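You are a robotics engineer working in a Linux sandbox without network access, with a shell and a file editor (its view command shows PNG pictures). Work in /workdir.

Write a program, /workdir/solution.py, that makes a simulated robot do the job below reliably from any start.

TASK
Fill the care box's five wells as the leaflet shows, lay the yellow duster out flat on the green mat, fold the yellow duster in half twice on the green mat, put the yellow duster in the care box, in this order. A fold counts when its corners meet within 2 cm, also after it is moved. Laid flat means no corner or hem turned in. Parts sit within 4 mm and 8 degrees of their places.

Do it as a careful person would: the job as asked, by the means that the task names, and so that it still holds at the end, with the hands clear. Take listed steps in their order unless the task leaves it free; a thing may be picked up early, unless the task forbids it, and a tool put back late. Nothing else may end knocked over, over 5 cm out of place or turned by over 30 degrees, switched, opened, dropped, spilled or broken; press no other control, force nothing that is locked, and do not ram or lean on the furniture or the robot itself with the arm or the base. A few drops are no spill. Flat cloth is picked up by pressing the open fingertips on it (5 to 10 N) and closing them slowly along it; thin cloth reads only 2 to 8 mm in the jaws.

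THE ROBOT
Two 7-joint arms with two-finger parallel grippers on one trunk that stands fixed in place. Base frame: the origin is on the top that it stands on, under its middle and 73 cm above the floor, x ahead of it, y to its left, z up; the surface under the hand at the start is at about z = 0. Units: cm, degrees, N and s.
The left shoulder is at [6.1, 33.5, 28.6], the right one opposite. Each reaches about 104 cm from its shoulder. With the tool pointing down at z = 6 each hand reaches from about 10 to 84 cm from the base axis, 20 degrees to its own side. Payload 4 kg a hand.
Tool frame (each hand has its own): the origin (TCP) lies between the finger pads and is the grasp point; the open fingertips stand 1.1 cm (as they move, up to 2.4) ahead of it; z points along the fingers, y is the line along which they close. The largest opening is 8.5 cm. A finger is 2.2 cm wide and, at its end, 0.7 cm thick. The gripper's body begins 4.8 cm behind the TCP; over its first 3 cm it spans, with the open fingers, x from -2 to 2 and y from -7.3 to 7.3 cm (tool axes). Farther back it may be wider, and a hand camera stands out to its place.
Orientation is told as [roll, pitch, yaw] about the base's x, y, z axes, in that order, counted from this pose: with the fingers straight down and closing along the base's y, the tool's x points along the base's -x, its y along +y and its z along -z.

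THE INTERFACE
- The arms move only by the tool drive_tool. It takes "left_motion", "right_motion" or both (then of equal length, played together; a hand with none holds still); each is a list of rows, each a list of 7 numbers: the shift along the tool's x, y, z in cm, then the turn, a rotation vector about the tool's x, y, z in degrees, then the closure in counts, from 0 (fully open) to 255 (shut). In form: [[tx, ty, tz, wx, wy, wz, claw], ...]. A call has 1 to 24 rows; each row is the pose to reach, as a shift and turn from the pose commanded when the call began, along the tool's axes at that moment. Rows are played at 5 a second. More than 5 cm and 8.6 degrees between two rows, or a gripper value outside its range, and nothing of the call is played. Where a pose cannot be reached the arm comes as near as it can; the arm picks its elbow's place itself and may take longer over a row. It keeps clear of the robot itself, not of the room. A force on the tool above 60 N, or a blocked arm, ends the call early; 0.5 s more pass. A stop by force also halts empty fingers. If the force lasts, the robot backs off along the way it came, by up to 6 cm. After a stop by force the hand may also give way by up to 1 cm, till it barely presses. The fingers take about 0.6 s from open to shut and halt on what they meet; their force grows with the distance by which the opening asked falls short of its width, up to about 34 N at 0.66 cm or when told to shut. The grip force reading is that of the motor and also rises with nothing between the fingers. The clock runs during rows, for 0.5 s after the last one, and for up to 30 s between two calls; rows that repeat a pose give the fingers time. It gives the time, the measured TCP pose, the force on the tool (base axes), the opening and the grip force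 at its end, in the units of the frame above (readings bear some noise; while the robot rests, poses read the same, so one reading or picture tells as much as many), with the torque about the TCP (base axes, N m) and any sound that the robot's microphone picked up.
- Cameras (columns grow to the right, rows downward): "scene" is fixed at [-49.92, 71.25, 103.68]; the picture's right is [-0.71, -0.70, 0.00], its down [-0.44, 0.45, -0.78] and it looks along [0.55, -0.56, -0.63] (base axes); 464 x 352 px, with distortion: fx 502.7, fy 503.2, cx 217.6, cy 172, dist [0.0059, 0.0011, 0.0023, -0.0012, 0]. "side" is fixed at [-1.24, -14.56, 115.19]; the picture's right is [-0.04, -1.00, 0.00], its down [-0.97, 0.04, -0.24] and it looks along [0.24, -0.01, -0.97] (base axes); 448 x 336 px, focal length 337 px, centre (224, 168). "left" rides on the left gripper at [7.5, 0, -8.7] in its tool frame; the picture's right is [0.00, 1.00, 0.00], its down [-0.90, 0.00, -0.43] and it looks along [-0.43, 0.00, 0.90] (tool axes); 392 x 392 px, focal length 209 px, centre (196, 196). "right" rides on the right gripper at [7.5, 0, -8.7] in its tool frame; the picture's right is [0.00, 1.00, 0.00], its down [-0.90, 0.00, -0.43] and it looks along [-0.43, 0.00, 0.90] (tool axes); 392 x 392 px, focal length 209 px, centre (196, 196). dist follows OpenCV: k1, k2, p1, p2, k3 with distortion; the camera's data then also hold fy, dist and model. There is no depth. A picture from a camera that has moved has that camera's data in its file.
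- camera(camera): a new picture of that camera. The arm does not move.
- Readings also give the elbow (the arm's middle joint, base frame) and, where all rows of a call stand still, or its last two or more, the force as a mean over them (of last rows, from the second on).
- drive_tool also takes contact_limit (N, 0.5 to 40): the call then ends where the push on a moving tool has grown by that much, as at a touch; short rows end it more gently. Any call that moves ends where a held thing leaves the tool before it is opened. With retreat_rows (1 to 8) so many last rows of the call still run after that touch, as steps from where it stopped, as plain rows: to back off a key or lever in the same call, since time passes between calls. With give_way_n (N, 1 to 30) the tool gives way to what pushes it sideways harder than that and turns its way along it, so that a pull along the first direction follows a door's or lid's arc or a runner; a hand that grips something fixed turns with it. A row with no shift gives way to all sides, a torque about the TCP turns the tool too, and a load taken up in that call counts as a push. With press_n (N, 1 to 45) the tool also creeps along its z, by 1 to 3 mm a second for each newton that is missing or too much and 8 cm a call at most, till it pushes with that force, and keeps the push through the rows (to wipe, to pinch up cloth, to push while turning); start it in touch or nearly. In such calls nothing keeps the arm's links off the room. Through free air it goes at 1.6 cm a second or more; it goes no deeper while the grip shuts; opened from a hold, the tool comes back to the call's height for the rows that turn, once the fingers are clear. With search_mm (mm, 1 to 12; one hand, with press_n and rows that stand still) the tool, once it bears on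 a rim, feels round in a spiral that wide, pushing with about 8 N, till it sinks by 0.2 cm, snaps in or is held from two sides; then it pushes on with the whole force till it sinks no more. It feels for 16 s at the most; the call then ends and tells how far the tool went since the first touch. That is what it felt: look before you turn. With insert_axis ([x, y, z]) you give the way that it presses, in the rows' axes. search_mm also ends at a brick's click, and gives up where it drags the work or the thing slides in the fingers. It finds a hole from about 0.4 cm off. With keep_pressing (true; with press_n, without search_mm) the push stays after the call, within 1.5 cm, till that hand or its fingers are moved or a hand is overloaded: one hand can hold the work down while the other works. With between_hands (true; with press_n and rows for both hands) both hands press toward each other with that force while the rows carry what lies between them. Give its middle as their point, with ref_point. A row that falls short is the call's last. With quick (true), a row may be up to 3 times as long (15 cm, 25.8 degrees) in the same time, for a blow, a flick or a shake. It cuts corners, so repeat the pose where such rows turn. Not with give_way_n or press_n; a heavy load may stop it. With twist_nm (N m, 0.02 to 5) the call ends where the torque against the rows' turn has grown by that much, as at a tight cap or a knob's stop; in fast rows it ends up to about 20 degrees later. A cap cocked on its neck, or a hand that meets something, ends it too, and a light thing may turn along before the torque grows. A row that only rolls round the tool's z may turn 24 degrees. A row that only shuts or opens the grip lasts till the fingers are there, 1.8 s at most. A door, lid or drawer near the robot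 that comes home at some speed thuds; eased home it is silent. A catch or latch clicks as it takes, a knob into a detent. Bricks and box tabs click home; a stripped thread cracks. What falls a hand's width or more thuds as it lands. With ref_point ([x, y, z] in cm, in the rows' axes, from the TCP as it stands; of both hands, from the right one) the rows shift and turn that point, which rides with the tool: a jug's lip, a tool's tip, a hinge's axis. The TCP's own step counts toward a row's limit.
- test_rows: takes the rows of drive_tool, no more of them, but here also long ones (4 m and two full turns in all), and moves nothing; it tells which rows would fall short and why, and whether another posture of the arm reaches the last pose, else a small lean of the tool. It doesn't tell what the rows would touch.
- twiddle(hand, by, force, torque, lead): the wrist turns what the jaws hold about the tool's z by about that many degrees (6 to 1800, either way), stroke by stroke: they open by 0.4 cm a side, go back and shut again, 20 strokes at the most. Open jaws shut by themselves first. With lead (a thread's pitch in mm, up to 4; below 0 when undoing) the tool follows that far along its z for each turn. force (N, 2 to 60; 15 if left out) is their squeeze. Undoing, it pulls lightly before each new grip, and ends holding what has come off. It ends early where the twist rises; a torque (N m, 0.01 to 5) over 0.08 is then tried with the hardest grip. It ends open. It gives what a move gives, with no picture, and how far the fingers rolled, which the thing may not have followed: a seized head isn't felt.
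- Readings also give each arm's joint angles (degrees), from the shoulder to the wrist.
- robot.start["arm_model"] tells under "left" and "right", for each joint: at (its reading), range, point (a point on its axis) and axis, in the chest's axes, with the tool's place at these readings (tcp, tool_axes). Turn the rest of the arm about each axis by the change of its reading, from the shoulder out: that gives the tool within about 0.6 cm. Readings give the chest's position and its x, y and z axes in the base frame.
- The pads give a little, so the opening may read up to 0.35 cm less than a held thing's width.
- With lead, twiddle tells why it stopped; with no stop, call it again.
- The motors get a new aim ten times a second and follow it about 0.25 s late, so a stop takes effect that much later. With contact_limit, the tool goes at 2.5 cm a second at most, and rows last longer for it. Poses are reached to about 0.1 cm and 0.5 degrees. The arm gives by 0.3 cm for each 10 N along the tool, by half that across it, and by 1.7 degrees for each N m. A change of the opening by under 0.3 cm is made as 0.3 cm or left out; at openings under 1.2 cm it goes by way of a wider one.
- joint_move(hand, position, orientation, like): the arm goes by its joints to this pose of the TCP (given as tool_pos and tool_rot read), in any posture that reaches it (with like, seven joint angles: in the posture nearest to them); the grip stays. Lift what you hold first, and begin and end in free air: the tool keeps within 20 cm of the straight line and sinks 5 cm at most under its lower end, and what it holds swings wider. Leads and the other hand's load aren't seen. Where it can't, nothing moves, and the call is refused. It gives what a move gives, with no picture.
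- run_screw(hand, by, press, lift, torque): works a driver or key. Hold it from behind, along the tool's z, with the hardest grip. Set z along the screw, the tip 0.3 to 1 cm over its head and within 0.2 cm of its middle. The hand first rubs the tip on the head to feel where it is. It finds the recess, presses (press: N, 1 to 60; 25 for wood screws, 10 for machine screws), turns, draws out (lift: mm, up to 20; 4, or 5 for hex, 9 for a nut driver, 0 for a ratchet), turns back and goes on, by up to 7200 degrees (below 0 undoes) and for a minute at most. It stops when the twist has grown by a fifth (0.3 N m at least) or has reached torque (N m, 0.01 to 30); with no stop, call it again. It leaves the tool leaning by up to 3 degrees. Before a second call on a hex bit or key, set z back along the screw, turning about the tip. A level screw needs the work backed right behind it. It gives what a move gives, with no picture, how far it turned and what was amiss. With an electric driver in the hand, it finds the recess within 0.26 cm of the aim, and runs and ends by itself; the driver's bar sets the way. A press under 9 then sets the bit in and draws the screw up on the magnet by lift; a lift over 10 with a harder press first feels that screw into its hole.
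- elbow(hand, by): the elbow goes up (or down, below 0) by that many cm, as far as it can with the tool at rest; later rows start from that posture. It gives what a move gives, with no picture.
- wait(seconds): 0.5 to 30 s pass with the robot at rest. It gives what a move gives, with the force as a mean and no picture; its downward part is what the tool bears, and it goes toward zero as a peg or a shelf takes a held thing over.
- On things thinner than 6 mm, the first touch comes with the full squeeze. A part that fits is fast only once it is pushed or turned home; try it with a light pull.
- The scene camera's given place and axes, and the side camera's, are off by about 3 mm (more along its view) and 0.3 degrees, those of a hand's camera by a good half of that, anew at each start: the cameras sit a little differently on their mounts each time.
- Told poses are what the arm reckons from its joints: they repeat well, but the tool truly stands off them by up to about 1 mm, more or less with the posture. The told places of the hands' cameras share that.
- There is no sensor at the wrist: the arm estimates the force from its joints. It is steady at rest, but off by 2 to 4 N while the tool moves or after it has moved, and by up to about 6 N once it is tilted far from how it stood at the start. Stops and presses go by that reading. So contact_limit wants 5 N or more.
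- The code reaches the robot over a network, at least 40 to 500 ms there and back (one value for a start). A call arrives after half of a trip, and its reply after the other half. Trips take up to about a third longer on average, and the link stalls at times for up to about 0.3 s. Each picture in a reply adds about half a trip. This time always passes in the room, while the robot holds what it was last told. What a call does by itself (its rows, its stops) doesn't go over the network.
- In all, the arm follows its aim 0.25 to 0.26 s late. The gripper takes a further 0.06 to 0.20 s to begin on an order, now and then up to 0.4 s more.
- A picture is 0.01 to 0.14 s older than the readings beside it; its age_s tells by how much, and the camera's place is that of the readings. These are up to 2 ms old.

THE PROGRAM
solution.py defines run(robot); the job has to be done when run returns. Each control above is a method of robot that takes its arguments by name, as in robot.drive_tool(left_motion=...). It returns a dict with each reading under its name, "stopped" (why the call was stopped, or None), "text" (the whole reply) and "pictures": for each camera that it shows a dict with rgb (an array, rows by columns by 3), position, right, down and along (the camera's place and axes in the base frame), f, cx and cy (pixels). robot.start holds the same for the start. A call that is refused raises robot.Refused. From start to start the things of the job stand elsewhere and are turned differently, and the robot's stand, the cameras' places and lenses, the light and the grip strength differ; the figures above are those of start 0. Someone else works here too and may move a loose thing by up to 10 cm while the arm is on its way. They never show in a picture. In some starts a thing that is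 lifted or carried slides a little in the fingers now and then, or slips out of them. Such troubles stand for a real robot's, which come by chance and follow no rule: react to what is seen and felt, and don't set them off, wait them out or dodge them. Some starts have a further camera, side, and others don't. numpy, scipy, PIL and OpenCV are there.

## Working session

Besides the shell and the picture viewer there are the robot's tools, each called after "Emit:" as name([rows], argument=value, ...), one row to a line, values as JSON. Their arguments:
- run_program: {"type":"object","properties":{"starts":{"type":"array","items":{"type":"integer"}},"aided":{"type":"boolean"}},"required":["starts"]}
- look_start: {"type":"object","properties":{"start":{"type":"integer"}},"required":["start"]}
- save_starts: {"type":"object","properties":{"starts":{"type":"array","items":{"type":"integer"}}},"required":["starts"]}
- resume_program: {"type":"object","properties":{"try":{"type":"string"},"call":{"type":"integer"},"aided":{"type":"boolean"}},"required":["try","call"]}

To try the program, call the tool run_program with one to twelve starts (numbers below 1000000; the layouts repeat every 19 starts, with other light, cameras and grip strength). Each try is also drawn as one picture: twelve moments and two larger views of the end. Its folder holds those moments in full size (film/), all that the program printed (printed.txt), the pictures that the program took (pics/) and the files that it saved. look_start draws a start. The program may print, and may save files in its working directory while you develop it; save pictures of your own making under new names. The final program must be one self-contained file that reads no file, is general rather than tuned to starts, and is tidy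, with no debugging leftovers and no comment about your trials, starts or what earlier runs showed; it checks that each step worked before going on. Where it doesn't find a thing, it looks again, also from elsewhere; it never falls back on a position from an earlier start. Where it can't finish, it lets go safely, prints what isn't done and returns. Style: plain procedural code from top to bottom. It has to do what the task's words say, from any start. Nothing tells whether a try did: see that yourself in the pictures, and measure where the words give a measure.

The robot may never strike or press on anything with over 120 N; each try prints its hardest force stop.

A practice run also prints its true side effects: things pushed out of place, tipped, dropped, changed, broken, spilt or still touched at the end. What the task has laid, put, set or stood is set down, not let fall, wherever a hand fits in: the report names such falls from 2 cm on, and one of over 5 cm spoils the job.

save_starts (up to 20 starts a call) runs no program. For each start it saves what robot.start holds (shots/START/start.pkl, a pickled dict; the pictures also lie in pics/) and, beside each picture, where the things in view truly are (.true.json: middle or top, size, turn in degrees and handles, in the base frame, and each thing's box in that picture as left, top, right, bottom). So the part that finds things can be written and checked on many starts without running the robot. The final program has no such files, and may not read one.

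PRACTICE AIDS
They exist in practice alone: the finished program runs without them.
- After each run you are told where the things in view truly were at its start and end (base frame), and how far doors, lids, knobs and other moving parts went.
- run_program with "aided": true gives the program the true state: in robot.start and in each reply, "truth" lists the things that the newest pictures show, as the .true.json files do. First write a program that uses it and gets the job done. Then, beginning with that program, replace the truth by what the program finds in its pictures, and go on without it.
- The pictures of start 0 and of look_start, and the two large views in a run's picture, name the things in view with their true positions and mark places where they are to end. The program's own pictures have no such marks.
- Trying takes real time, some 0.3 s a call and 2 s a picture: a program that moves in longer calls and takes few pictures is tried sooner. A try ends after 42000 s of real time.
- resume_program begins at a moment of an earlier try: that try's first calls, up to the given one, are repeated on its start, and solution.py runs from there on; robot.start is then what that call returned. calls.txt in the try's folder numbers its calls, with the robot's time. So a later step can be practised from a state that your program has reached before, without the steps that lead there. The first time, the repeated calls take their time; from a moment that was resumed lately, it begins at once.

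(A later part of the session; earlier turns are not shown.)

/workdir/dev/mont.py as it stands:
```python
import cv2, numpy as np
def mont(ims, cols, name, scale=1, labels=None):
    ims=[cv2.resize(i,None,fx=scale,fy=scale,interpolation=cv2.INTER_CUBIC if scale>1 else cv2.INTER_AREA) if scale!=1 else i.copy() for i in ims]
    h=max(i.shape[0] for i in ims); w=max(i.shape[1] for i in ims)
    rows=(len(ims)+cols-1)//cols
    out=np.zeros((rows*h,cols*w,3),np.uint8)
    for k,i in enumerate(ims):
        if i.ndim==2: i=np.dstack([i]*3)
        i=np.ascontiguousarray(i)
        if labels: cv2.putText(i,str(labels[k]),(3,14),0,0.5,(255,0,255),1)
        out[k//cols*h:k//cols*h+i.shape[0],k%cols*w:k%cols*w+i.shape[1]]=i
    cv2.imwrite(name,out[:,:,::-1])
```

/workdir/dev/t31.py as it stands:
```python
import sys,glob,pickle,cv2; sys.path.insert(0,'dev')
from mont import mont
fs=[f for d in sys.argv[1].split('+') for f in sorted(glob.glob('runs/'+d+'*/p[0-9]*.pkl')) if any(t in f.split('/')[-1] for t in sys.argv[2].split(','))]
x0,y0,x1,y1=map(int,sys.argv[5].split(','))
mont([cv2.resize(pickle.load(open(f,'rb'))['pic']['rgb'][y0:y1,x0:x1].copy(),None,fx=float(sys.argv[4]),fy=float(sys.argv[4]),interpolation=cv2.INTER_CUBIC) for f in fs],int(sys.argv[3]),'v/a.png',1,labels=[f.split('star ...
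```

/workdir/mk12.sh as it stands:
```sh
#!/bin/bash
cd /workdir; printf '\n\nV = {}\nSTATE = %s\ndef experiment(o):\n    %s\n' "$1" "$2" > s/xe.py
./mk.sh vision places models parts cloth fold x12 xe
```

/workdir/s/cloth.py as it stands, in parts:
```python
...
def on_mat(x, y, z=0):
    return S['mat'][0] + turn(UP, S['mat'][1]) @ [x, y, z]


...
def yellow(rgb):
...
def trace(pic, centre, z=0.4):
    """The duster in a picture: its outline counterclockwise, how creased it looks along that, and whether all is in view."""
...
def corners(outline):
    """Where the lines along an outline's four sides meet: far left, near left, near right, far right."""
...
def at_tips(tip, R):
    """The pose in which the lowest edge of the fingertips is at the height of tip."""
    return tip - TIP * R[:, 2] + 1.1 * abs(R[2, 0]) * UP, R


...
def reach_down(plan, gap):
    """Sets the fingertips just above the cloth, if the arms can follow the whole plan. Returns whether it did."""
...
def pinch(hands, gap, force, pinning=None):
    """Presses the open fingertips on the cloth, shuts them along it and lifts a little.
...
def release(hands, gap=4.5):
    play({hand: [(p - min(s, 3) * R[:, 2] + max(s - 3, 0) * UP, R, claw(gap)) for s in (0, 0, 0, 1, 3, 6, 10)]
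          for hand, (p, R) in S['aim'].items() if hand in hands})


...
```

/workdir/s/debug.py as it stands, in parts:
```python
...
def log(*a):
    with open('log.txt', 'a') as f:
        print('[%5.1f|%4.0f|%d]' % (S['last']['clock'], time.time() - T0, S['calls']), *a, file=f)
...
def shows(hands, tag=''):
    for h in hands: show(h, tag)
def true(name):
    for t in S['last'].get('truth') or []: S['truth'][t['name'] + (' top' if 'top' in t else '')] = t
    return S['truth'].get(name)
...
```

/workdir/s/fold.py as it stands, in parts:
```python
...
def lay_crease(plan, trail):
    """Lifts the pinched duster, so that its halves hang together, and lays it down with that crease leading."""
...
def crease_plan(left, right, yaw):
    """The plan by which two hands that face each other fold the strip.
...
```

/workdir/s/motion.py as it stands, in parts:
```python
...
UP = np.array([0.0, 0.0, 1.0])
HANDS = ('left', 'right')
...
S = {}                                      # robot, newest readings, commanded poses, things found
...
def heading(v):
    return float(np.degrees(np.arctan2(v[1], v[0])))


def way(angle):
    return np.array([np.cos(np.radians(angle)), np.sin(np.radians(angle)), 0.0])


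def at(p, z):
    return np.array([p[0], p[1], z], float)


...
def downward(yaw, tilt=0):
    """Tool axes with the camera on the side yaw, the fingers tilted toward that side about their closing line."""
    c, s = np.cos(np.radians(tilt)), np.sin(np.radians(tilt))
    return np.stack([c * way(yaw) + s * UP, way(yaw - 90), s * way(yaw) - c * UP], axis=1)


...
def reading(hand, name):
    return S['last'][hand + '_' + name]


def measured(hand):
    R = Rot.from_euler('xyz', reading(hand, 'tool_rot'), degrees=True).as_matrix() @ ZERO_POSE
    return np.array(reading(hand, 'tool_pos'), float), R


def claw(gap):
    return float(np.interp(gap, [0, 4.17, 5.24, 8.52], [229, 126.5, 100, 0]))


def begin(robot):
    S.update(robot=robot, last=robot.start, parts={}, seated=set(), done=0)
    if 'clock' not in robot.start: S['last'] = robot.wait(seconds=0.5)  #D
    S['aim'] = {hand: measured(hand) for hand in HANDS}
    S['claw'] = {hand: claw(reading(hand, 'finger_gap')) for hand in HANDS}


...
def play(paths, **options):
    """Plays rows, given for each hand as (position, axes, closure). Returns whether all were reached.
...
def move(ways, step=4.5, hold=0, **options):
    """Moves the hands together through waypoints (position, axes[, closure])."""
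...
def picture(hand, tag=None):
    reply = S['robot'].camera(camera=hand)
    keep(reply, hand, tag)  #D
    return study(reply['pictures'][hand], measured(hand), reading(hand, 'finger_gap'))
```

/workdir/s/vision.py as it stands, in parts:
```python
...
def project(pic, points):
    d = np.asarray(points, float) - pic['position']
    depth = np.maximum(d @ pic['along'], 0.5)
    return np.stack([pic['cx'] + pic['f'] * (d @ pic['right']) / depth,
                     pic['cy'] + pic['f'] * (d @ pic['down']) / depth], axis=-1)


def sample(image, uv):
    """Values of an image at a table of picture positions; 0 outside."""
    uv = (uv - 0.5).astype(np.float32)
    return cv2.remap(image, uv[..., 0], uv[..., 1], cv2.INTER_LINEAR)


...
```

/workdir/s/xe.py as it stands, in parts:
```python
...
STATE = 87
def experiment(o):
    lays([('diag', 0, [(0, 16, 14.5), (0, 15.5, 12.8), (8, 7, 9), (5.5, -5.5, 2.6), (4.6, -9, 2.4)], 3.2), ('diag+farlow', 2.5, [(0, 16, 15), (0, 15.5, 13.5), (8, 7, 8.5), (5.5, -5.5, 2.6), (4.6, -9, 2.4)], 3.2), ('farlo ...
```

View /workdir/v/a.png

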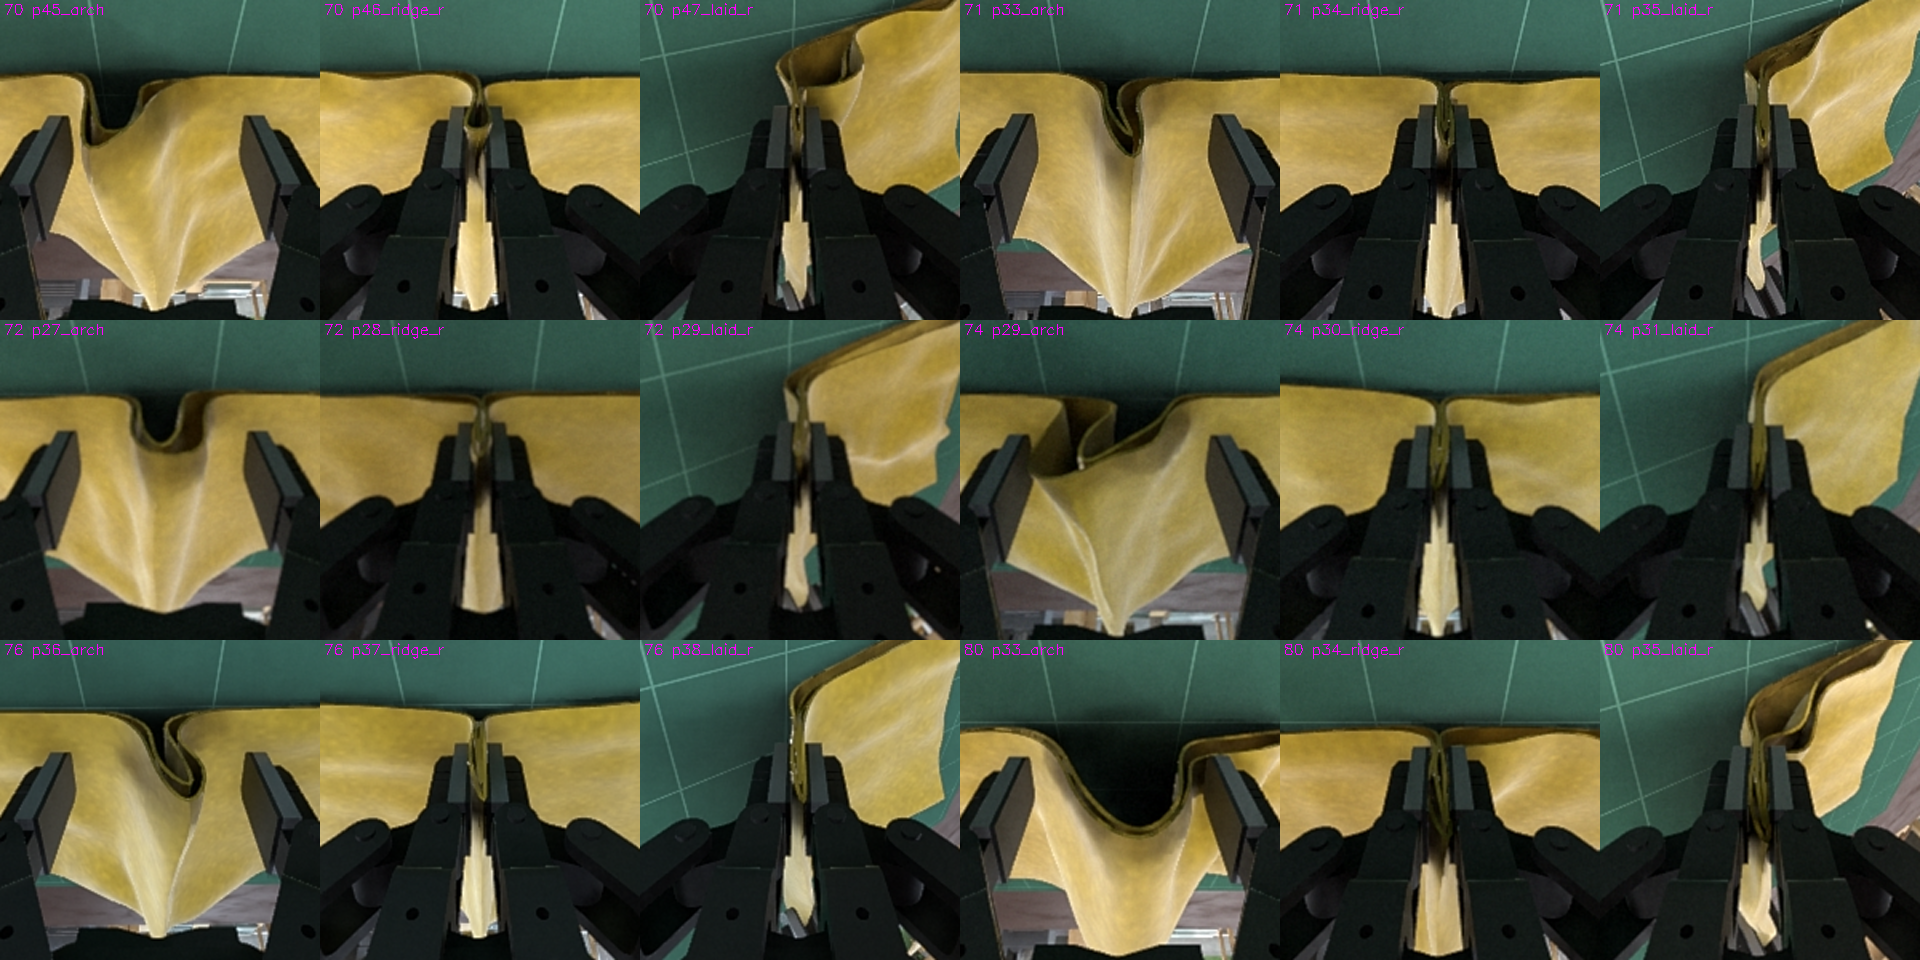

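```bash
cd /workdir; cat > dev/t46.py <<'E'
import sys,glob,re,ast,numpy as np
np.set_printoptions(precision=1,suppress=True,linewidth=220,sign=' ',floatmode='fixed')
for pat in sys.argv[1].split('+'):
  for d in sorted(glob.glob('runs/'+pat+'*'),key=lambda d:int(d.split('start')[1])):
    T=None; n=d.split('start')[1]
    for l in open(d+'/log.txt'):
        m=re.search(r'\] (\w+) duster (\[\[.*\]\])',l)
        if m:
            C=np.array(ast.literal_eval(m.group(2))); t=m.group(1)
            if t in('op','smooth'): T=None; flat=C
            elif t=='fold1': T={'fold1':C,'g':[],'flat':flat}
            elif T is not None: T[t]=C
        if T is None: continue
        m=re.search(r'GAPS (\[.*?\])',l)
        if m: T['g'].append(ast.literal_eval(m.group(1))[1])
        m=re.search(r'RESULT (fold2) .*, (\S+)\]',l)
        if m and 'hang' in T:
            C=T['fold1']; F=T['flat']; near=np.argsort(F[:,0])[:2]; o=np.argsort(-C[:,1]); L,R=o[:2],o[2:]
            o=[int([k for k in L if k in near][0]),int([k for k in L if k not in near][0]),int([k for k in R if k not in near][0]),int([k for k in R if k in near][0])]
            s='%s %3s %4s '%(pat,n,m.group(2))
            for t in('fold1','arch','ridge'):
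                F=T[t][o]; s+=' %s %4.1f %4.1f'%(t[0],F[1,1]-F[0,1],F[3,1]-F[2,1])
            F=T['fold2'][o]; s+=' | fin %4.1f %4.1f'%(F[1,1]-F[0,1],F[2,1]-F[3,1])
            s+=' | yoff %4.1f xoff %4.1f'%(F[:2,1].mean()-F[2:,1].mean(),F[2:,0].mean()-F[:2,0].mean())
            A,Rr=T['arch'][o],T['ridge'][o]; C=C[o]
            s+=' | draw arch %4.1f %4.1f ridge %4.1f %4.1f'%(C[1,1]-A[1,1],A[2,1]-C[2,1],C[1,1]-Rr[1,1],Rr[2,1]-C[2,1])
            s+=' dx %4.1f %4.1f'%(Rr[1,0]-C[1,0],Rr[2,0]-C[2,0])
            F1=T['fold1'][o]; s+=' | x f1 %4.1f %4.1f fin %4.1f %4.1f z4 %3.1f'%(F1[1,0]-F1[0,0],F1[2,0]-F1[3,0],F[1,0]-F[0,0],F[2,0]-F[3,0],F[0,2])
            print(s,T['g'])
E
python3 dev/t46.py 043+044+045+046+047
```

```text
044  38 12.8  f  1.3  0.1 a  1.1  0.3 r  2.3  0.7 | fin  4.5  3.3 | yoff  5.0 xoff -6.0 | draw arch  0.8  2.2 ridge  0.4  4.7 dx  6.6  2.0 | x f1  0.5  0.6 fin  4.1  2.3 z4 2.5 [0.36, 0.29]
044  39  1.5  f -0.1  0.1 a  0.1  0.2 r  0.3  0.4 | fin  0.9  0.8 | yoff -0.2 xoff  0.6 | draw arch  3.3  3.3 ridge  3.7  4.8 dx  2.0  1.4 | x f1  0.3  0.2 fin  0.7  0.2 z4 0.3 [0.44, 0.44]
044  40 11.1  f  0.4 -0.1 a  0.5  0.0 r  0.5  0.0 | fin  6.1  4.2 | yoff -0.8 xoff  0.8 | draw arch  2.6  3.0 ridge  2.8  3.3 dx  2.3  2.7 | x f1  0.5  0.6 fin  9.3  7.7 z4 0.9 [1.12, 1.12]
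044  41  2.1  f  0.3 -0.1 a  0.4  0.0 r  0.3 -0.1 | fin  0.9  1.1 | yoff -0.3 xoff  1.2 | draw arch  1.7  2.8 ridge  2.6  3.8 dx  3.1  2.3 | x f1  0.2  0.3 fin  0.1  0.8 z4 0.6 [0.59, 0.53]
044  44  2.1  f -0.2  0.0 a -0.2  0.2 r -0.1  0.3 | fin  0.5  1.0 | yoff  0.9 xoff -0.5 | draw arch  3.0  3.3 ridge  2.5  4.5 dx  2.5  1.5 | x f1 -0.3  0.5 fin  0.7  0.3 z4 0.9 [0.45, 0.45]
044  45  3.4  f  0.6 -0.1 a  0.7 -0.1 r  0.7  0.3 | fin  1.5  2.9 | yoff  0.9 xoff  1.4 | draw arch  2.4  2.5 ridge  3.2  3.2 dx  2.1  1.8 | x f1  0.6  0.9 fin  0.9 -0.7 z4 1.1 [0.39, 0.39]
044  47 14.5  f -2.5  2.6 a -2.4  2.4 r -2.2  2.7 | fin  1.9  1.7 | yoff  0.1 xoff  2.2 | draw arch  2.4  1.7 ridge  2.4  1.7 dx  5.2  5.6 | x f1  1.5  3.7 fin 11.6 12.7 z4 0.4 [0.26, 0.26]
044  48  2.0  f -0.4  0.4 a -0.4  0.6 r  0.0  1.0 | fin  0.3  1.8 | yoff  0.5 xoff  0.4 | draw arch  2.9  3.3 ridge  3.3  4.2 dx  1.7  2.0 | x f1  0.6  0.4 fin  0.8  0.5 z4 1.7 [0.48, 0.45]
045  57  5.2  f  0.4 -0.1 a  0.4  0.0 r  0.4  0.0 | fin  0.3  3.7 | yoff  1.7 xoff  2.2 | draw arch  2.9  3.2 ridge  3.8  3.9 dx  2.1  2.3 | x f1  0.2  0.6 fin -0.1 -2.9 z4 0.6 [0.51, 0.43]
045  58  1.9  f  0.9 -0.1 a  0.8 -0.1 r  1.0  0.0 | fin  1.4  0.7 | yoff -0.0 xoff  0.3 | draw arch  2.6  3.1 ridge  4.2  4.2 dx  2.0  2.5 | x f1  0.2  0.2 fin -0.4  0.4 z4 1.7 [0.65, 0.53]
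045  59  2.3  f  0.7  0.0 a  0.8  0.1 r  0.5  0.1 | fin  0.8  1.1 | yoff -0.3 xoff  1.5 | draw arch  2.8  3.2 ridge  4.3  4.5 dx  2.5  2.0 | x f1  0.2  0.5 fin -0.3  1.1 z4 0.7 [0.48, 0.44]
045  59  3.0  f  0.8 -0.7 a  0.8 -0.5 r  0.7 -0.1 | fin  1.1  1.4 | yoff -0.2 xoff  1.6 | draw arch  3.4  3.7 ridge  5.1  5.2 dx  1.5  1.0 | x f1  0.4  0.5 fin -0.1  1.8 z4 1.2 [0.48, 0.44]
045  60  2.7  f -0.5  0.4 a -0.4  0.5 r -0.1  0.3 | fin  0.8  1.5 | yoff  0.5 xoff -1.2 | draw arch  2.9  3.2 ridge  4.3  6.0 dx  1.8  1.4 | x f1  0.4  0.7 fin  1.2  0.6 z4 0.6 [0.41, 0.41]
045  61  4.6  f  0.6 -0.7 a  0.9 -0.2 r  1.7 -0.2 | fin  2.5  0.6 | yoff -1.2 xoff  2.7 | draw arch  2.2  3.6 ridge  3.2  3.6 dx  3.1  3.4 | x f1  0.9  0.6 fin  0.5  1.5 z4 0.3 [0.51, 0.41]
045  61  4.3  f  0.2 -0.4 a  0.4 -0.3 r  0.1 -0.2 | fin  0.1  2.7 | yoff  1.9 xoff  1.6 | draw arch  2.8  3.6 ridge  4.8  5.1 dx  1.4  1.7 | x f1  0.4  0.5 fin  0.2 -1.2 z4 1.9 [0.51, 0.48]
045  63  2.8  f  1.2 -0.7 a  1.3 -0.5 r  1.3 -0.3 | fin  0.4  2.0 | yoff  1.0 xoff  0.6 | draw arch  2.6  3.2 ridge  3.9  3.7 dx  2.1  2.1 | x f1 -0.4  0.8 fin -1.0  0.7 z4 3.3 [0.47, 0.44]
045  64  1.8  f  0.2  0.0 a  0.3  0.2 r  0.2 -0.5 | fin  0.9  1.4 | yoff  0.6 xoff  0.5 | draw arch  2.9  3.0 ridge  4.3  5.8 dx  1.8  1.5 | x f1  0.5  0.5 fin  0.5  0.6 z4 1.1 [0.45, 0.45]
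045  65  1.7  f  0.3 -0.1 a  0.5  0.1 r  0.5  0.1 | fin  0.8  1.2 | yoff  0.0 xoff  0.8 | draw arch  3.1  4.1 ridge  2.6  7.6 dx  3.8  1.3 | x f1  0.7  0.7 fin  0.1  1.1 z4 0.8 [0.81, 0.47, 0.43]
045  65 10.9  f  0.6 -0.1 a  0.7  0.0 r  1.7  0.1 | fin  1.3  1.3 | yoff -5.6 xoff  8.3 | draw arch  3.1  3.1 ridge  5.6  3.3 dx  2.2  3.2 | x f1  0.3  0.9 fin -1.7 -1.7 z4 0.5 [0.37, 0.37]
045  66  1.7  f  0.4  0.0 a  0.4  0.0 r  0.7  0.1 | fin -0.2  1.7 | yoff  0.4 xoff  0.4 | draw arch  2.7  2.8 ridge  3.2  4.6 dx  2.3  1.9 | x f1  0.3  0.2 fin -0.2  0.4 z4 1.1 [0.49, 0.45]
045  67  2.1  f  0.8 -0.3 a  0.9 -0.2 r  0.8 -0.1 | fin  1.3  1.1 | yoff -0.3 xoff  0.9 | draw arch  2.8  3.0 ridge  4.9  5.2 dx  1.6  1.8 | x f1  0.6  0.4 fin  0.1  0.9 z4 0.9 [0.6, 0.47]
045  68 10.2  f  0.4 -0.7 a  0.5 -0.5 r  0.6 -0.4 | fin  3.6  0.6 | yoff  6.2 xoff -3.8 | draw arch  1.9  2.8 ridge  2.7  5.3 dx  4.5  3.9 | x f1  0.8  0.7 fin  4.7 -0.6 z4 0.3 [0.47, 0.47]
045  68  2.1  f -1.7  0.1 a -1.1  0.3 r -0.9  0.4 | fin  0.1  1.4 | yoff  1.2 xoff  0.0 | draw arch  2.1  3.3 ridge  3.7  4.9 dx  1.6  3.5 | x f1  2.8  0.9 fin  0.5  0.5 z4 1.0 [0.39, 0.39]
046  69  3.8  f -0.2  0.6 a -0.1  0.7 r -0.2  0.5 | fin  0.0  2.3 | yoff  1.8 xoff  1.0 | draw arch  3.1  3.5 ridge  4.7  5.6 dx  1.9  1.8 | x f1  0.2  0.5 fin  0.2 -0.8 z4 2.2 [0.49, 0.49]
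046  70  2.5  f  0.0  0.3 a  0.3  0.5 r  0.5  0.6 | fin  1.7  1.5 | yoff  0.3 xoff  0.3 | draw arch  1.9  2.3 ridge  2.2  4.0 dx  2.7  2.5 | x f1  0.5  0.3 fin  1.3  0.1 z4 1.5 [0.59, 0.36]
046  71  1.5  f -0.3  0.2 a  0.0  0.4 r  0.0  0.4 | fin  0.7  1.2 | yoff  0.5 xoff  0.2 | draw arch  2.7  2.8 ridge  3.1  3.7 dx  2.1  2.7 | x f1  0.9  0.5 fin  1.2  0.3 z4 0.4 [0.45, 0.45]
046  72  1.4  f  0.3 -0.2 a  0.4 -0.1 r  0.5 -0.1 | fin  0.7  0.9 | yoff  0.2 xoff  0.5 | draw arch  2.3  2.5 ridge  3.4  3.4 dx  2.6  2.7 | x f1  0.5  0.7 fin -0.7  1.0 z4 1.1 [0.47, 0.44]
046  73  2.5  f  1.0 -0.2 a  1.1 -0.1 r  0.8  0.0 | fin  0.9  1.2 | yoff  0.2 xoff  0.1 | draw arch  2.9  3.8 ridge  4.8  5.4 dx  1.9  1.8 | x f1 -0.1  0.2 fin -0.4  0.8 z4 2.6 [0.49, 0.46]
046  74  2.7  f  1.1 -0.4 a  1.2 -0.3 r  1.4  0.6 | fin  1.9  2.0 | yoff -0.0 xoff  0.5 | draw arch  2.7  3.0 ridge  4.0  3.6 dx  2.3  2.1 | x f1  0.3  0.5 fin  0.0  1.8 z4 0.5 [0.48, 0.43]
046  76  1.2  f  0.5  0.2 a  0.5  0.3 r  0.3 -0.1 | fin  0.4  0.8 | yoff  0.6 xoff  0.1 | draw arch  3.0  3.3 ridge  5.0  5.5 dx  1.5  1.6 | x f1 -0.2  0.5 fin -0.7  0.8 z4 0.7 [0.43, 0.43]
046  77  2.3  f  0.7 -0.2 a  0.8 -0.1 r  0.7  0.0 | fin  1.7  1.5 | yoff -0.1 xoff  0.6 | draw arch  2.7  3.1 ridge  3.8  7.4 dx  2.3  0.8 | x f1  0.2  0.6 fin  0.3  1.1 z4 1.1 [0.88, 0.71, 0.54]
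046  79  2.5  f  0.7 -0.5 a  0.7 -0.3 r  1.9 -0.3 | fin  2.1  1.8 | yoff  0.1 xoff  1.0 | draw arch  2.6  3.3 ridge  5.0  5.0 dx  3.4  4.1 | x f1  0.5  0.5 fin -0.1  1.1 z4 0.8 [1.15, 1.2, 0.43, 0.41]
046  80  1.8  f  0.5 -0.3 a  0.6 -0.1 r  0.7 -0.1 | fin  0.9  1.0 | yoff  0.8 xoff  0.6 | draw arch  2.2  3.1 ridge  4.4  5.0 dx  3.6  3.7 | x f1  0.3  0.6 fin -0.3  0.4 z4 1.3 [0.64, 0.6]
047  90  1.6  f  0.4 -0.5 a  0.4 -0.3 r -0.2 -0.1 | fin  0.8  1.1 | yoff  0.2 xoff  0.4 | draw arch  3.2  3.0 ridge  5.9  4.7 dx  1.5  1.7 | x f1  0.4  0.5 fin -0.4  1.1 z4 0.9 [0.43]
```

```bash
cd /workdir; for n in 93 95 97 102 103 104; do echo == $n; grep -E 'RESULT|area|LAY|UNROLL|SLIDE|pinched' runs/051_start$n/log.txt | sed -E 's/sides, cuts.*//; s/\[ *[0-9.]+\| *([0-9]+)\|[0-9]+\]/\1/; s/gap.*//; s/var.*//' | tr '\n' ';' | sed 's/RESULT/\n   RESULT/g' | cut -c1-900; echo; done
```

```text
== 93
66 area 293 ;177 pinched [0.48] [0.26] ;292 area 606 ;324 LAY span 24.5 to 180 ;450 pinched [0.48, 0.32] [0.26, 0.29] ;620 area 748 ;637 LAY span 25.2 to 180 ;738 pinched [0.51, 0.38] [0.26, 0.26] ;897 area 948 ;1026 area 963 ;1026 SLIDE;1107 area 965 ;1107 
   RESULT flat;1176 pinched [0.26, 0.26] [0.26, 0.26] ;1288 area 497 ;1288 
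   RESULT fold1 [0.4, 1.1, 31.2, 31.4, 31.5, 31.7];1431 pinched [0.51] [0.51] ;1986 area 263 ;1986 
   RESULT fold2 [0.5, 1.0, 1.4, 1.5, 1.6, 1.7];2060 pinched [0.51] [0.45] ;2149 area 263 ;2149 
   RESULT stow [0.5, 0.5, 0.8, 1.2, 1.4, 1.4];2361 pinched [0.83] [0.8] ;2547 area 355 ;2571 LAY span 20.6 to 180 ;2721 pinched [0.32, 0.64] [0.32, 0.35] ;2929 area 454 ;2949 LAY span 25.2 to 0 ;3064 pinched [0.38, 0.38] [0.26, 0.32] ;3208 area 940 ;3323 area 964 ;3333 
   RESULT flat;3456 pinched [0.32, 0.51] [0.29, 0.26] ;3567 area 493 ;3567 
   RESULT fold1 [0.3, 0.5, 31.1, 31.2, 31.3, 31.4];3689 pinched [0.7] [0.26] ;4057 area 290 ;4057 
   RESULT fold2 [1.4, 6.7, 6.7, 7.0, 7.2, 13.3];

== 95
64 area 294 ;183 pinched [0.59] [0.15] ;302 pinched [0.64] [0.29] ;420 area 491 ;442 LAY span 24.7 to 180 ;558 pinched [0.59, 0.44] [0.24, 0.2] ;709 area 858 ;725 LAY span 26.6 to 180 ;828 pinched [0.53, 0.24] [0.24, 0.24] ;978 area 945 ;1100 area 996 ;1121 
   RESULT flat;1183 pinched [0.24, 0.24] [0.24, 0.24] ;1271 area 509 ;1271 
   RESULT fold1 [0.5, 0.6, 31.4, 31.6, 31.9, 32.1];1358 pinched [1.03] [0.97] ;1796 area 278 ;1827 
   RESULT fold2 [1.1, 1.4, 1.8, 3.4, 4.4, 5.1];1876 area 279 ;1992 pinched [0.24] [0.24] ;2103 area 282 ;2128 LAY span 25.1 to 0 ;2299 pinched [0.84, 0.29] [0.33, 0.29] ;2538 area 312 ;2562 LAY span 16.4 to 180 ;2703 pinched [0.15, 0.33] [0.15, 0.29] ;2857 pinched [0.33] [0.2] ;3043 area 651 ;3065 LAY span 25.4 to 0 ;3130 pinched [0.24, 0.29] [0.24, 0.29] ;3298 area 897 ;3326 LAY span 24.4 to 180 ;3417 pinched [0.53, 0.48] [0.29, 0.24] ;3574 area 965 ;3687 area 978 ;3687 UNROLL 1;3754 area 984 ;3875 area 991 ;3875 
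   RESULT flat;3944 pinched [0.24, 0.24] [0.24, 0.24] ;4034 area 509 ;4034 
   RESULT fold1 [0.6, 1.7, 31.1, 31.1, 31.7, 31.7];4129 pinched [0.29] [0.29] ;4678 area 249 ;4678 
   RESULT fold2 [0.8, 1.4, 2.5, 3.1, 3.6, 4.2];

== 97
51 area 298 ;115 pinched [0.23] [0.23] ;215 area 383 ;237 LAY span 18.8 to 0 ;370 pinched [0.48, 0.37] [0.48, 0.37] ;536 area 384 ;570 LAY span 16.6 to 180 ;653 pinched [1.08, 0.16] [1.08, 0.16] ;774 area 700 ;797 LAY span 26.6 to 180 ;896 pinched [0.39, 0.39] [0.23, 0.23] ;1055 area 875 ;1072 LAY span 27.5 to 0 ;1130 pinched [0.23, 0.23] [0.23, 0.23] ;1246 area 916 ;1372 area 980 ;1372 
   RESULT flat;1498 pinched [0.44, 0.37] [0.23, 0.23] ;1587 area 504 ;1587 
   RESULT fold1 [0.5, 1.7, 30.9, 31.2, 31.3, 31.6];1679 pinched [0.37] [0.37] ;2113 area 254 ;2113 
   RESULT fold2 [0.6, 2.0, 2.4, 2.7, 3.5, 3.8];2205 pinched [0.64] [0.37] ;2295 area 259 ;2295 
   RESULT stow [1.0, 1.3, 1.7, 1.8, 2.1, 2.1];2477 pinched [0.53] [0.44] ;2650 area 309 ;2672 LAY span 20.0 to 0 ;2824 pinched [0.39, 0.37] [0.39, 0.37] ;3006 area 348 ;3028 LAY span 19.8 to 180 ;3158 pinched [0.37, 0.23] [0.21, 0.23] ;3306 area 430 ;3324 LAY span 10.8 to 0 ;3483 pinched [0.28, 0.37] [0.23, 0.32] ;3668 area 583 ;3695 LAY span 22.9 to 180 ;3811 pinched [0.28, 0.48] [0.23, 0.48] ;3961 area 881 ;3978 LAY span 27.2 to 0 ;4087 pinched [0.0, 0.28] [0.0, 0.28] ;4158 pinched [0.23] [0.23] ;4261 area 859 ;4278 LAY span 25.6 to 180 ;4372 pinched [0.23, 0.28] [0.23, 0.28] ;4529 area 947 ;4638 area 967 ;4638 UNROLL 0;4706 area 970 ;4827 area 975 ;4827 UNROLL 0;4906 area 981 ;5019 area 984 ;5036 LAY span 27.4 to 0 ;5132 pinched [0.39, 0.55] [0.23, 0.21] ;5254 area 952 ;5360 area 977 ;5360 UNROLL 3;5420 area 980 ;5544 area 983 ;5544 
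   RESULT flat;5605 pinched [0.23, 0.28] [0.23, 0.28] ;5684 area 495 ;5684 
   RESULT fold1 [1.2, 2.8, 29.4, 30.5, 31.4, 32.5];5778 pinched [0.48] [0.44] ;6149 area 272 ;6149 
   RESULT fold2 [0.6, 2.5, 3.0, 3.5, 3.6, 4.0];6203 pinched [0.64] [0.21] ;6224 area 210 ;6224 
   RESULT stow [0.5, 2.4, 3.2, 3.6, 3.6, 4.0];

== 102
61 area 259 ;127 pinched [0.24] [0.24] ;247 area 366 ;283 LAY span 15.3 to 180 ;401 pinched [0.27, 0.24] [0.27, 0.24] ;565 area 790 ;581 LAY span 26.1 to 180 ;677 pinched [0.35, 0.43] [0.27, 0.35] ;822 area 949 ;952 area 958 ;952 
   RESULT flat;1085 pinched [0.24, 0.49] [0.24, 0.24] ;1188 area 493 ;1188 
   RESULT fold1 [0.3, 1.1, 30.5, 30.7, 31.5, 31.7];1280 pinched [0.35] [0.35] ;1737 area 255 ;1737 
   RESULT fold2 [1.5, 2.1, 4.2, 4.9, 5.0, 6.2];1816 area 236 ;1950 pinched [0.49] [0.16] ;2060 area 257 ;2093 LAY span 12.0 to 180 ;2266 pinched [0.97, 0.43] [0.41, 0.41] ;2534 area 378 ;2557 LAY span 15.0 to 0 ;2700 pinched [0.27, 0.43] [0.27, 0.43] ;2979 area 563 ;2998 LAY span 23.4 to 180 ;3096 pinched [0.32, 0.24] [0.27, 0.24] ;3249 area 899 ;3266 LAY span 24.6 to 180 ;3363 pinched [0.43, 0.41] [0.27, 0.35] ;3527 area 925 ;3667 area 973 ;3667 
   RESULT flat;3784 pinched [0.32, 0.43] [0.24, 0.24] ;3882 area 494 ;3882 
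   RESULT fold1 [0.2, 0.4, 31.6, 31.7, 31.7, 31.8];4037 pinched [0.68] [0.49] ;4727 area 280 ;4727 
   RESULT fold2 [0.7, 0.8, 2.6, 3.2, 3.4, 4.0];4801 pinched [0.65] [0.43] ;4881 area 288 ;4881 
   RESULT stow [0.3, 0.4, 3.1, 3.4, 3.4, 3.7];

== 103
56 area 278 ;177 pinched [0.5] [0.25] ;290 area 337 ;328 LAY span 14.9 to 180 ;467 pinched [0.25, 0.76] [0.25, 0.36] ;651 area 359 ;672 LAY span 25.5 to 0 ;781 pinched [0.58, 0.29] [0.22, 0.29] ;893 area 944 ;1006 area 956 ;1006 UNROLL 0;1082 area 955 ;1196 area 968 ;1196 SLIDE;1264 area 978 ;1264 
   RESULT flat;1386 pinched [0.25, 0.58] [0.25, 0.25] ;1471 area 499 ;1471 
   RESULT fold1 [0.4, 0.6, 31.2, 31.3, 31.6, 31.7];1568 pinched [0.36] [0.36] ;2154 area 254 ;2154 
   RESULT fold2 [0.7, 0.7, 0.7, 0.9, 1.0, 1.3];2231 pinched [0.58] [0.22] ;2256 area 196 ;2256 
   RESULT stow [0.5, 0.9, 1.1, 1.2, 1.2, 1.4];2359 pinched [0.0] [0.0] ;2390 pinched [0.0] [0.0] ;2434 pinched [0.0] [0.0] ;2472 pinched [0.0] [0.0] ;2495 area 244 ;2676 pinched [0.72] [0.72] ;2839 area 394 ;2872 LAY span 24.8 to 0 ;2994 pinched [0.61, 0.79] [0.61, 0.72] ;3200 area 416 ;3219 LAY span 17.9 to 180 ;3327 pinched [0.32, 0.29] [0.29, 0.29] ;3455 area 454 ;3472 LAY span 12.1 to 0 ;3586 pinched [0.14, 0.22] [0.11, 0.22] ;3682 pinched [0.22] [0.22] ;3884 area 507 ;3904 LAY span 22.5 to 180 ;4028 pinched [0.68, 0.72] [0.25, 0.25] ;4219 area 570 ;4236 LAY span 27.4 to 180 ;4471 pinched [0.32, 0.25] [0.25, 0.25] ;4614 area 626 ;4634 LAY span 25.3 to 0 ;4743 pinched [0.22, 0.22] [0.22, 0.22] ;4895 area 970 ;5017 area 983 ;5017 SLIDE;5083 area 984 ;5083 
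   RESULT flat;5200 pinched [0.25, 0.58] [0.25, 0.25] ;5298 area 502 ;5298 
   RESULT fold1 [2.0, 2.0, 29.7, 31.1, 31.1, 32.5];

== 104
61 area 301 ;181 pinched [0.44] [0.32] ;311 area 378 ;347 LAY span 22.6 to 180 ;450 pinched [0.4, 0.44] [0.28, 0.24] ;637 area 708 ;656 LAY span 25.8 to 0 ;756 pinched [0.32, 0.48] [0.28, 0.24] ;923 area 914 ;1059 area 976 ;1059 SLIDE;1132 area 983 ;1132 
   RESULT flat;1252 pinched [0.48, 0.52] [0.24, 0.24] ;1358 area 506 ;1358 
   RESULT fold1 [0.8, 0.9, 31.3, 31.7, 31.7, 32.1];1450 pinched [0.32] [0.32] ;2090 area 263 ;2090 
   RESULT fold2 [0.9, 1.7, 1.8, 2.2, 2.2, 2.3];2196 pinched [0.2] [0.2] ;2245 area 251 ;2245 
   RESULT stow [0.7, 1.6, 1.8, 2.2, 2.3, 2.3];2419 pinched [0.36] [0.2] ;2569 area 302 ;2611 LAY span 18.5 to 0 ;2766 pinched [0.48, 0.44] [0.28, 0.24] ;3026 area 475 ;3047 LAY span 23.3 to 180 ;3156 pinched [0.4, 0.76] [0.4, 0.2] ;3331 area 796 ;3353 LAY span 27.3 to 0 ;3433 pinched [1.2, 0.44] [1.16, 0.24] ;3562 area 963 ;3710 area 988 ;3710 SLIDE;3782 area 987 ;3782 
   RESULT flat;3898 pinched [0.44, 0.56] [0.24, 0.24] ;3994 area 507 ;3994 
   RESULT fold1 [0.5, 1.4, 31.4, 31.5, 31.7, 31.8];4095 pinched [0.36] [0.36] ;4743 area 258 ;4743 
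   RESULT fold2 [0.5, 1.2, 1.5, 1.6, 1.9, 2.0];4836 pinched [0.88] [0.36] ;4930 area 252 ;4930 
   RESULT stow [0.5, 0.8, 0.8, 1.2, 1.5, 1.6];
```

```bash
cd /workdir; sed -n 280,290p s/cloth.py; cat s/vision.py | sed -n 1,90p; cat > s/x14.py <<'E'


def layers(tag):
    C = np.array(true('yellow duster')['own_corners'])[S['order']]
    d = max(np.linalg.norm(a - b) for a in C for b in C)
    if d > 12:
        log('%-6s L3-L4' % tag, C[1] - C[0], 'L2-L1', C[2] - C[3], 'z', C[:, 2], 'L3', C[1, :2], 'L2', C[2, :2])
    else:
        m = C - C.mean(axis=0)
        log('%-6s y' % tag, m[:, 1], 'x', m[:, 0], 'z', C[:, 2], 'MAX %.1f' % d, 'D %.2f' % ((m[1, 1] + m[2, 1]) if C[:, 2].max() < 3.5 else -(m[1, 2] + m[2, 2])))


def du(tag=''):
    if tag in ('hang', 'laid', 'ridge', 'taken', 'carried'): layers(tag)


def open_side(pic, place, yaw):
    steps = np.arange(-4, 3, 0.05)
    places = at(place, 0.3) + steps[:, None, None] * way(yaw) + np.array([-4, -1.5, 1.5, 4])[:, None] * way(yaw + 90)
    cloth = sample(yellow(pic['rgb'].astype(np.float32)) * pic['open'], project(pic, places)) > 0.5
    log('EDGE', steps[cloth.argmax(axis=0)])
    return place + np.median(steps[cloth.argmax(axis=0)[cloth.any(axis=0)]] if cloth.any() else 0) * way(yaw)


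def trial(outline, slide=1.5, bite=4.4, force=7, rub=4, lean=-20, into=0.45, inset=1.25, asides=(0.8, 0.4), fold=True):
    far_left, near_left, near_right, far_right = corners(outline)
    far, near = (far_left + far_right) / 2, (near_left + near_right) / 2
    yaw = heading(far - near)
    back = way(yaw)
    far, near = far + asides[0] * way(yaw + 90), near + asides[1] * way(yaw + 90)
    axes = {'left': downward(yaw, -9), 'right': downward(yaw + 180, lean)}
    poses = {'left': at_tips(at(far - 4.5 * back, 0.45), axes['left']), 'right': at_tips(at(near + 2.3 * back, 0.45), axes['right'])}
    plan = dict(crease_plan(far - back, near + 1.5 * back, yaw), poses=poses)
    assert reach_down(plan, bite)
    layers('before'); picture('right', 'before')
    play({hand: [(S['aim'][hand][0] + f * slide * back, S['aim'][hand][1], claw(bite)) for f in (0, 0, 0, 0.25, 0.5, 0.75, 1, 1, 1)] for hand in HANDS}, press_n=rub)
    layers('slid'); shows(HANDS)
    left = at(far + (slide / 2 - inset) * back, 0.5)
    move({hand: [(measured(hand)[0] + 1.2 * UP, axes[hand]), at_tips(at(tip, 1.5), axes[hand])] for hand, tip in (('left', left), ('right', near + 1.9 * back))}, step=1.2, hold=2)
    layers('off')
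    hem = open_side(picture('right', 'hem'), near, yaw); picture('left', 'crease')
    right = at(hem + (into + 1.1 * np.cos(np.radians(lean))) * back, 0.35)
    move({hand: [at_tips(tip + 0.3 * UP, axes[hand])] for hand, tip in (('left', left), ('right', right))}, step=0.6, hold=1)
    pinch(HANDS, bite, force)
    picture('right', 'ridge_r'); picture('left', 'ridge_l')
    if fold:
        lay_crease(crease_plan(left, right, yaw), 90)
        log('GAPS', [reading(h, 'finger_gap') for h in HANDS]); picture('right', 'laid_r')
        release(HANDS, 4)
        layers('free')
    else:
        layers('ridge')


STATES = {87: ([34.5, 28.5], [2, 3, 0, 1]), 102: ([39.5, 18.5], [1, 2, 3, 0])}


def run(robot):
    begin(robot)
    mat, order = STATES[STATE]
    S.update(mat=(at(mat, 0), 0.0), box=(at(mat, 0) + [1.5, -37, 0], 0.0), parts={}, trail=0, order=order)
    try:
        o = trace(picture('left', 'start'), on_mat(4.6, -3))['outline'] if reading('left', 'finger_gap') > 5.5 else None
        experiment(o)
    finally:
        print(''.join(l.split(']', 1)[1] for l in open('log.txt') if 'LAG' not in l and 'GRIPS' not in l))
E
sed 's/x12/x14/' mk12.sh > mk14.sh; chmod +x mk14.sh; ./mk14.sh 87 "trial(o)"; ls -d runs/04[7-9]_start87 runs/05*_start87
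```

```text
def swing(grips, keys, step=4.5, slant=0, **options):
    """Takes the hands through keys (middle, spin, widening), also if one loses the cloth. Returns whether they got through."""
    fine = [keys[0]]
    for a, b in zip(keys, keys[1:]):
        count = int(np.ceil(max(np.linalg.norm(b[0] - a[0]) / 9, abs(b[1] - a[1]) / 20, abs(b[2] - a[2]) / 6, 0.1)))
        fine += [[u + (v - u) * (k + 1) / count for u, v in zip(a, b)] for k in range(count)]
    ways = {hand: hold_poses(hand, grip, fine, slant) for hand, grip in grips.items()}
    for _ in range(3):
        if move(ways, step=step, **options):
# ---------------------------------------------------------------- seeing

MAST = (((-3.8, -3.8, 4), (3.8, 3.8, 8)), ((-11, -2.7, 8), (6.5, 2.7, 11)),
        *(((-0.3 * z - 4, -2.2, 10 + z), (-0.3 * z + 2.5, 2.2, 15 + z)) for z in range(0, 30, 5)))


def project(pic, points):
    d = np.asarray(points, float) - pic['position']
    depth = np.maximum(d @ pic['along'], 0.5)
    return np.stack([pic['cx'] + pic['f'] * (d @ pic['right']) / depth,
                     pic['cy'] + pic['f'] * (d @ pic['down']) / depth], axis=-1)


def sample(image, uv):
    """Values of an image at a table of picture positions; 0 outside."""
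    uv = (uv - 0.5).astype(np.float32)
    return cv2.remap(image, uv[..., 0], uv[..., 1], cv2.INTER_LINEAR)


def blur(image, sigma):
    return cv2.GaussianBlur(image, (0, 0), sigma)


def between(x, low, high, soft):
    return np.clip(np.minimum(x - low, high - x) / soft + 0.5, 0, 1)


def cover(pic, points):
    """The part of a picture that a convex thing with these points covers."""
    mask, ahead = np.zeros(pic['rgb'].shape[:2], np.uint8), points[(points - pic['position']) @ pic['along'] > 0]
    if len(ahead):
        cv2.fillConvexPoly(mask, cv2.convexHull(project(pic, ahead).astype(np.int32)), 1)
    return mask > 0


def corners_of(low, high):
    return np.array([[x, y, z] for x in (low[0], high[0]) for y in (low[1], high[1]) for z in (low[2], high[2])])


def study(pic, pose, gap):
    """Adds to a hand camera's picture how much each pixel looks like each material, and where the robot hides the view."""
    rgb = pic['rgb'].astype(np.float32)
    pic['tone'] = tone = np.log(blur(rgb, 0.7) + 8)
    red, blue, light = tone[..., 0] - tone[..., 1], tone[..., 2] - tone[..., 1], tone[..., 1]
    shade = np.clip(70 * np.log(rgb[..., 1] + 8) - 140, 0, 255).astype(np.uint8)
    speckle = blur(cv2.medianBlur(cv2.absdiff(shade, cv2.medianBlur(shade, 7)), 5).astype(np.float32), 1)
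    tan = between(blur(red + blue, 1), -0.3, 0.075, 0.06) * between(blur(red - blue, 1), 0.12, 0.8, 0.1)
    gold = between(red, -0.08, 0.47, 0.08) * between(blue, -3, -0.38, 0.12)
    glare = between(red, -0.05, 0.07, 0.04) * between(light, 5.15, 9, 0.2) * np.interp(blue, [-0.25, -0.1, 0.04, 0.08], [1, 0.55, 0.55, 0])
    pic['maps'] = dict(
        sage=between(red, -0.3, -0.06, 0.06) * between(blue, -0.2, 0.09, 0.06),
        blue=between(blue, 0.095, 0.6, 0.08) * between(red, -0.4, 0.04, 0.06),
        gold=np.maximum(gold, glare).astype(np.float32),
        amber=between(red, 0.33, 1.5, 0.1) * between(blue, -3, -0.24, 0.12),
        white=between(red + blue, -0.16, 0.05, 0.06) * between(red - blue, -0.08, 0.28, 0.08) * between(light, 4.5, 9, 0.4),
        black=between(red, -0.1, 0.1, 0.06) * between(blue, -0.08, 0.16, 0.06) * between(light, 0, 4.9, 0.5),
        cork=tan * between(speckle, 2.6, 99, 1.6) * between(blur(light, 1.5), 4.1, 9, 0.3),
        wood=tan * between(light, 4.7, 9, 0.3),
        green=between(red, -1, -0.25, 0.1) * between(blue, -0.4, 0.05, 0.06))
    tip = np.interp(gap, [4, 8.5], [TIP, 1.1])
    hidden = np.zeros(light.shape, bool)
    for s in (1, -1):
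        for low, high in (((-1.2, s * gap / 2, tip - 3.8), (1.2, s * (gap / 2 + 0.9), tip + 0.1)),
                          ((-2, s * (gap / 2 + 0.2), -6), (1.7, s * 7.5, tip - 3.6)), ((-3, 0, -7), (2.2, s * 7.5, -4.8))):
            hidden |= cover(pic, corners_of(low, high) @ pose[1].T + pose[0])
    for low, high in MAST:
        hidden |= cover(pic, corners_of(low, high))
    pic['open'] = (~hidden).astype(np.float32)
    return pic


def climb(score, start, steps, rounds=5):
    """Pattern search for the best of score, which rates a whole table of guesses at once."""
    best, steps = np.array(start, float), np.array(steps, float)
    free = np.flatnonzero(steps)
    moves = np.zeros((3 ** len(free), len(best)))
    moves[:, free] = np.array(list(np.ndindex(*[3] * len(free)))) - 1
    moves = moves[np.argsort(np.abs(moves).sum(axis=1), kind='stable')]
    moves = moves[np.abs(moves).sum(axis=1) <= 2]
    for _ in range(rounds):
        for _ in range(8):
            values = score(best + moves * steps)
            k = int(np.argmax(values))
            best = best + moves[k] * steps
            if k == 0:
                break
        steps = steps / 2
    return best, float(values[k])


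runs/047_start87
runs/048_start87
runs/049_start87
runs/050_start87
```

Emit:
resume_program(try="047_start87", call=98, aided=true)

```text
start 87: the program ran to its end; ended at 245 s after 19 calls; force stops 0; side effects: none; picture: runs/052_start87/film.png
truly, at the start (base frame, cm): oak oil bottle middle [16.0, -5.3, 5.3], turned 88.0 degrees; beeswax jar middle [9.0, -7.3, 2.4], turned 81.0 degrees; green touch-up pot middle [15.5, -23.0, 2.8], turned 50.0 degrees; blue touch-up pot middle [4.2, 10.0, 2.8], turned -114.0 degrees; cork block middle [7.8, -17.2, 3.5], turned 1.0 degrees; yellow duster middle [21.0, 59.2, 1.7], its own corners [[29.1, 60.4, 0.1], [20.1, 58.9, 0.1], [8.2, 60.8, 0.1], [24.6, 69.7, 0.1]], 31% lying open; green mat top [34.5, 28.5, 0.2], turned -90.0 degrees; care box top [39.1, -8.5, 0.8], turned -90.0 degrees; care box middle [36.0, -8.5, 1.8], turned -90.0 degrees; care leaflet middle [60.4, -14.0, 13.3], turned -90.0 degrees
truly, at the end (base frame, cm): oak oil bottle middle [16.0, -5.3, 5.3], turned 88.0 degrees; beeswax jar middle [9.0, -7.3, 2.4], turned 81.0 degrees; green touch-up pot middle [15.5, -23.0, 2.8], turned 50.0 degrees; blue touch-up pot middle [4.2, 10.0, 2.8], turned -114.0 degrees; cork block middle [7.8, -17.2, 3.5], turned 1.0 degrees; yellow duster middle [41.9, 24.4, 1.2], its own corners [[37.6, 35.7, 0.3], [33.2, 30.4, 0.3], [34.9, 31.6, 0.3], [41.2, 33.3, 0.8]], 28% lying open; green mat top [34.5, 28.5, 0.2], turned -90.0 degrees; care box top [39.1, -8.5, 0.8], turned -90.0 degrees; care box middle [36.0, -8.5, 1.8], turned -90.0 degrees; care leaflet middle [60.4, -14.0, 13.3], turned -90.0 degrees
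 before L3-L4 [ 0.5 -0.3 -0.1] L2-L1 [ 0.7 -0.2 -0.2] z [0.4 0.3 0.8 1. ] L3 [35.1 41. ] L2 [35.5  9.5]
 slid   L3-L4 [ 0.5 -0.3 -0.1] L2-L1 [ 0.7 -0.2 -0.2] z [0.4 0.3 0.8 1. ] L3 [36.5 40.8] L2 [36.5  9.9]
  left [47.56, 26.18, 2.67] F [-2.0, 1.4, 4.9] gap 4.56 gf 1.9 q [ -6  46 -23 101  21  46 -27]
  right [37.94, 25.83, 2.8] F [-1.0, 1.6, 2.9] gap 4.51 gf 0.2 q [ 58  64 -27  63  52  60  81]
 off    L3-L4 [ 0.5 -0.3 -0.1] L2-L1 [ 0.7 -0.2 -0.2] z [0.4 0.3 0.8 1. ] L3 [36.5 40.8] L2 [36.5  9.9]
 EDGE [1.45 1.45 1.65 1.65]
 pinched [0.72, 0.67] [0.41, 0.24] gap 4.4 F 7
 ridge  L3-L4 [ 0.4 -0.1 -0.1] L2-L1 [ 0.6 -0.7 -0.1] z [0.4 0.3 0.8 0.9] L3 [37.3 39.3] L2 [36.1 11.4]
 hang   y [ 1.35  0.75 -1.25 -0.85] x [-0.35  4.05 -0.95 -2.75] z [1.4 0.3 0.9 1.1] MAX 7.0 D -0.50
 laid   y [-1.23  0.57  2.98 -2.33] x [-1.78  4.42  0.92 -3.58] z [0.3 0.9 0.3 0.3] MAX 8.5 D 3.55
 GAPS [0.41, 0.24]
 free   y [-1.15  0.55  2.95 -2.35] x [-1.82  4.48  0.88 -3.52] z [0.3 0.8 0.3 0.3] MAX 8.5 D 3.50
```

```bash
cd /workdir; python3 dev/t31.py 052 before,hem,crease,ridge 3 1.5 0,0,392,392
```

```text
(no output)
```

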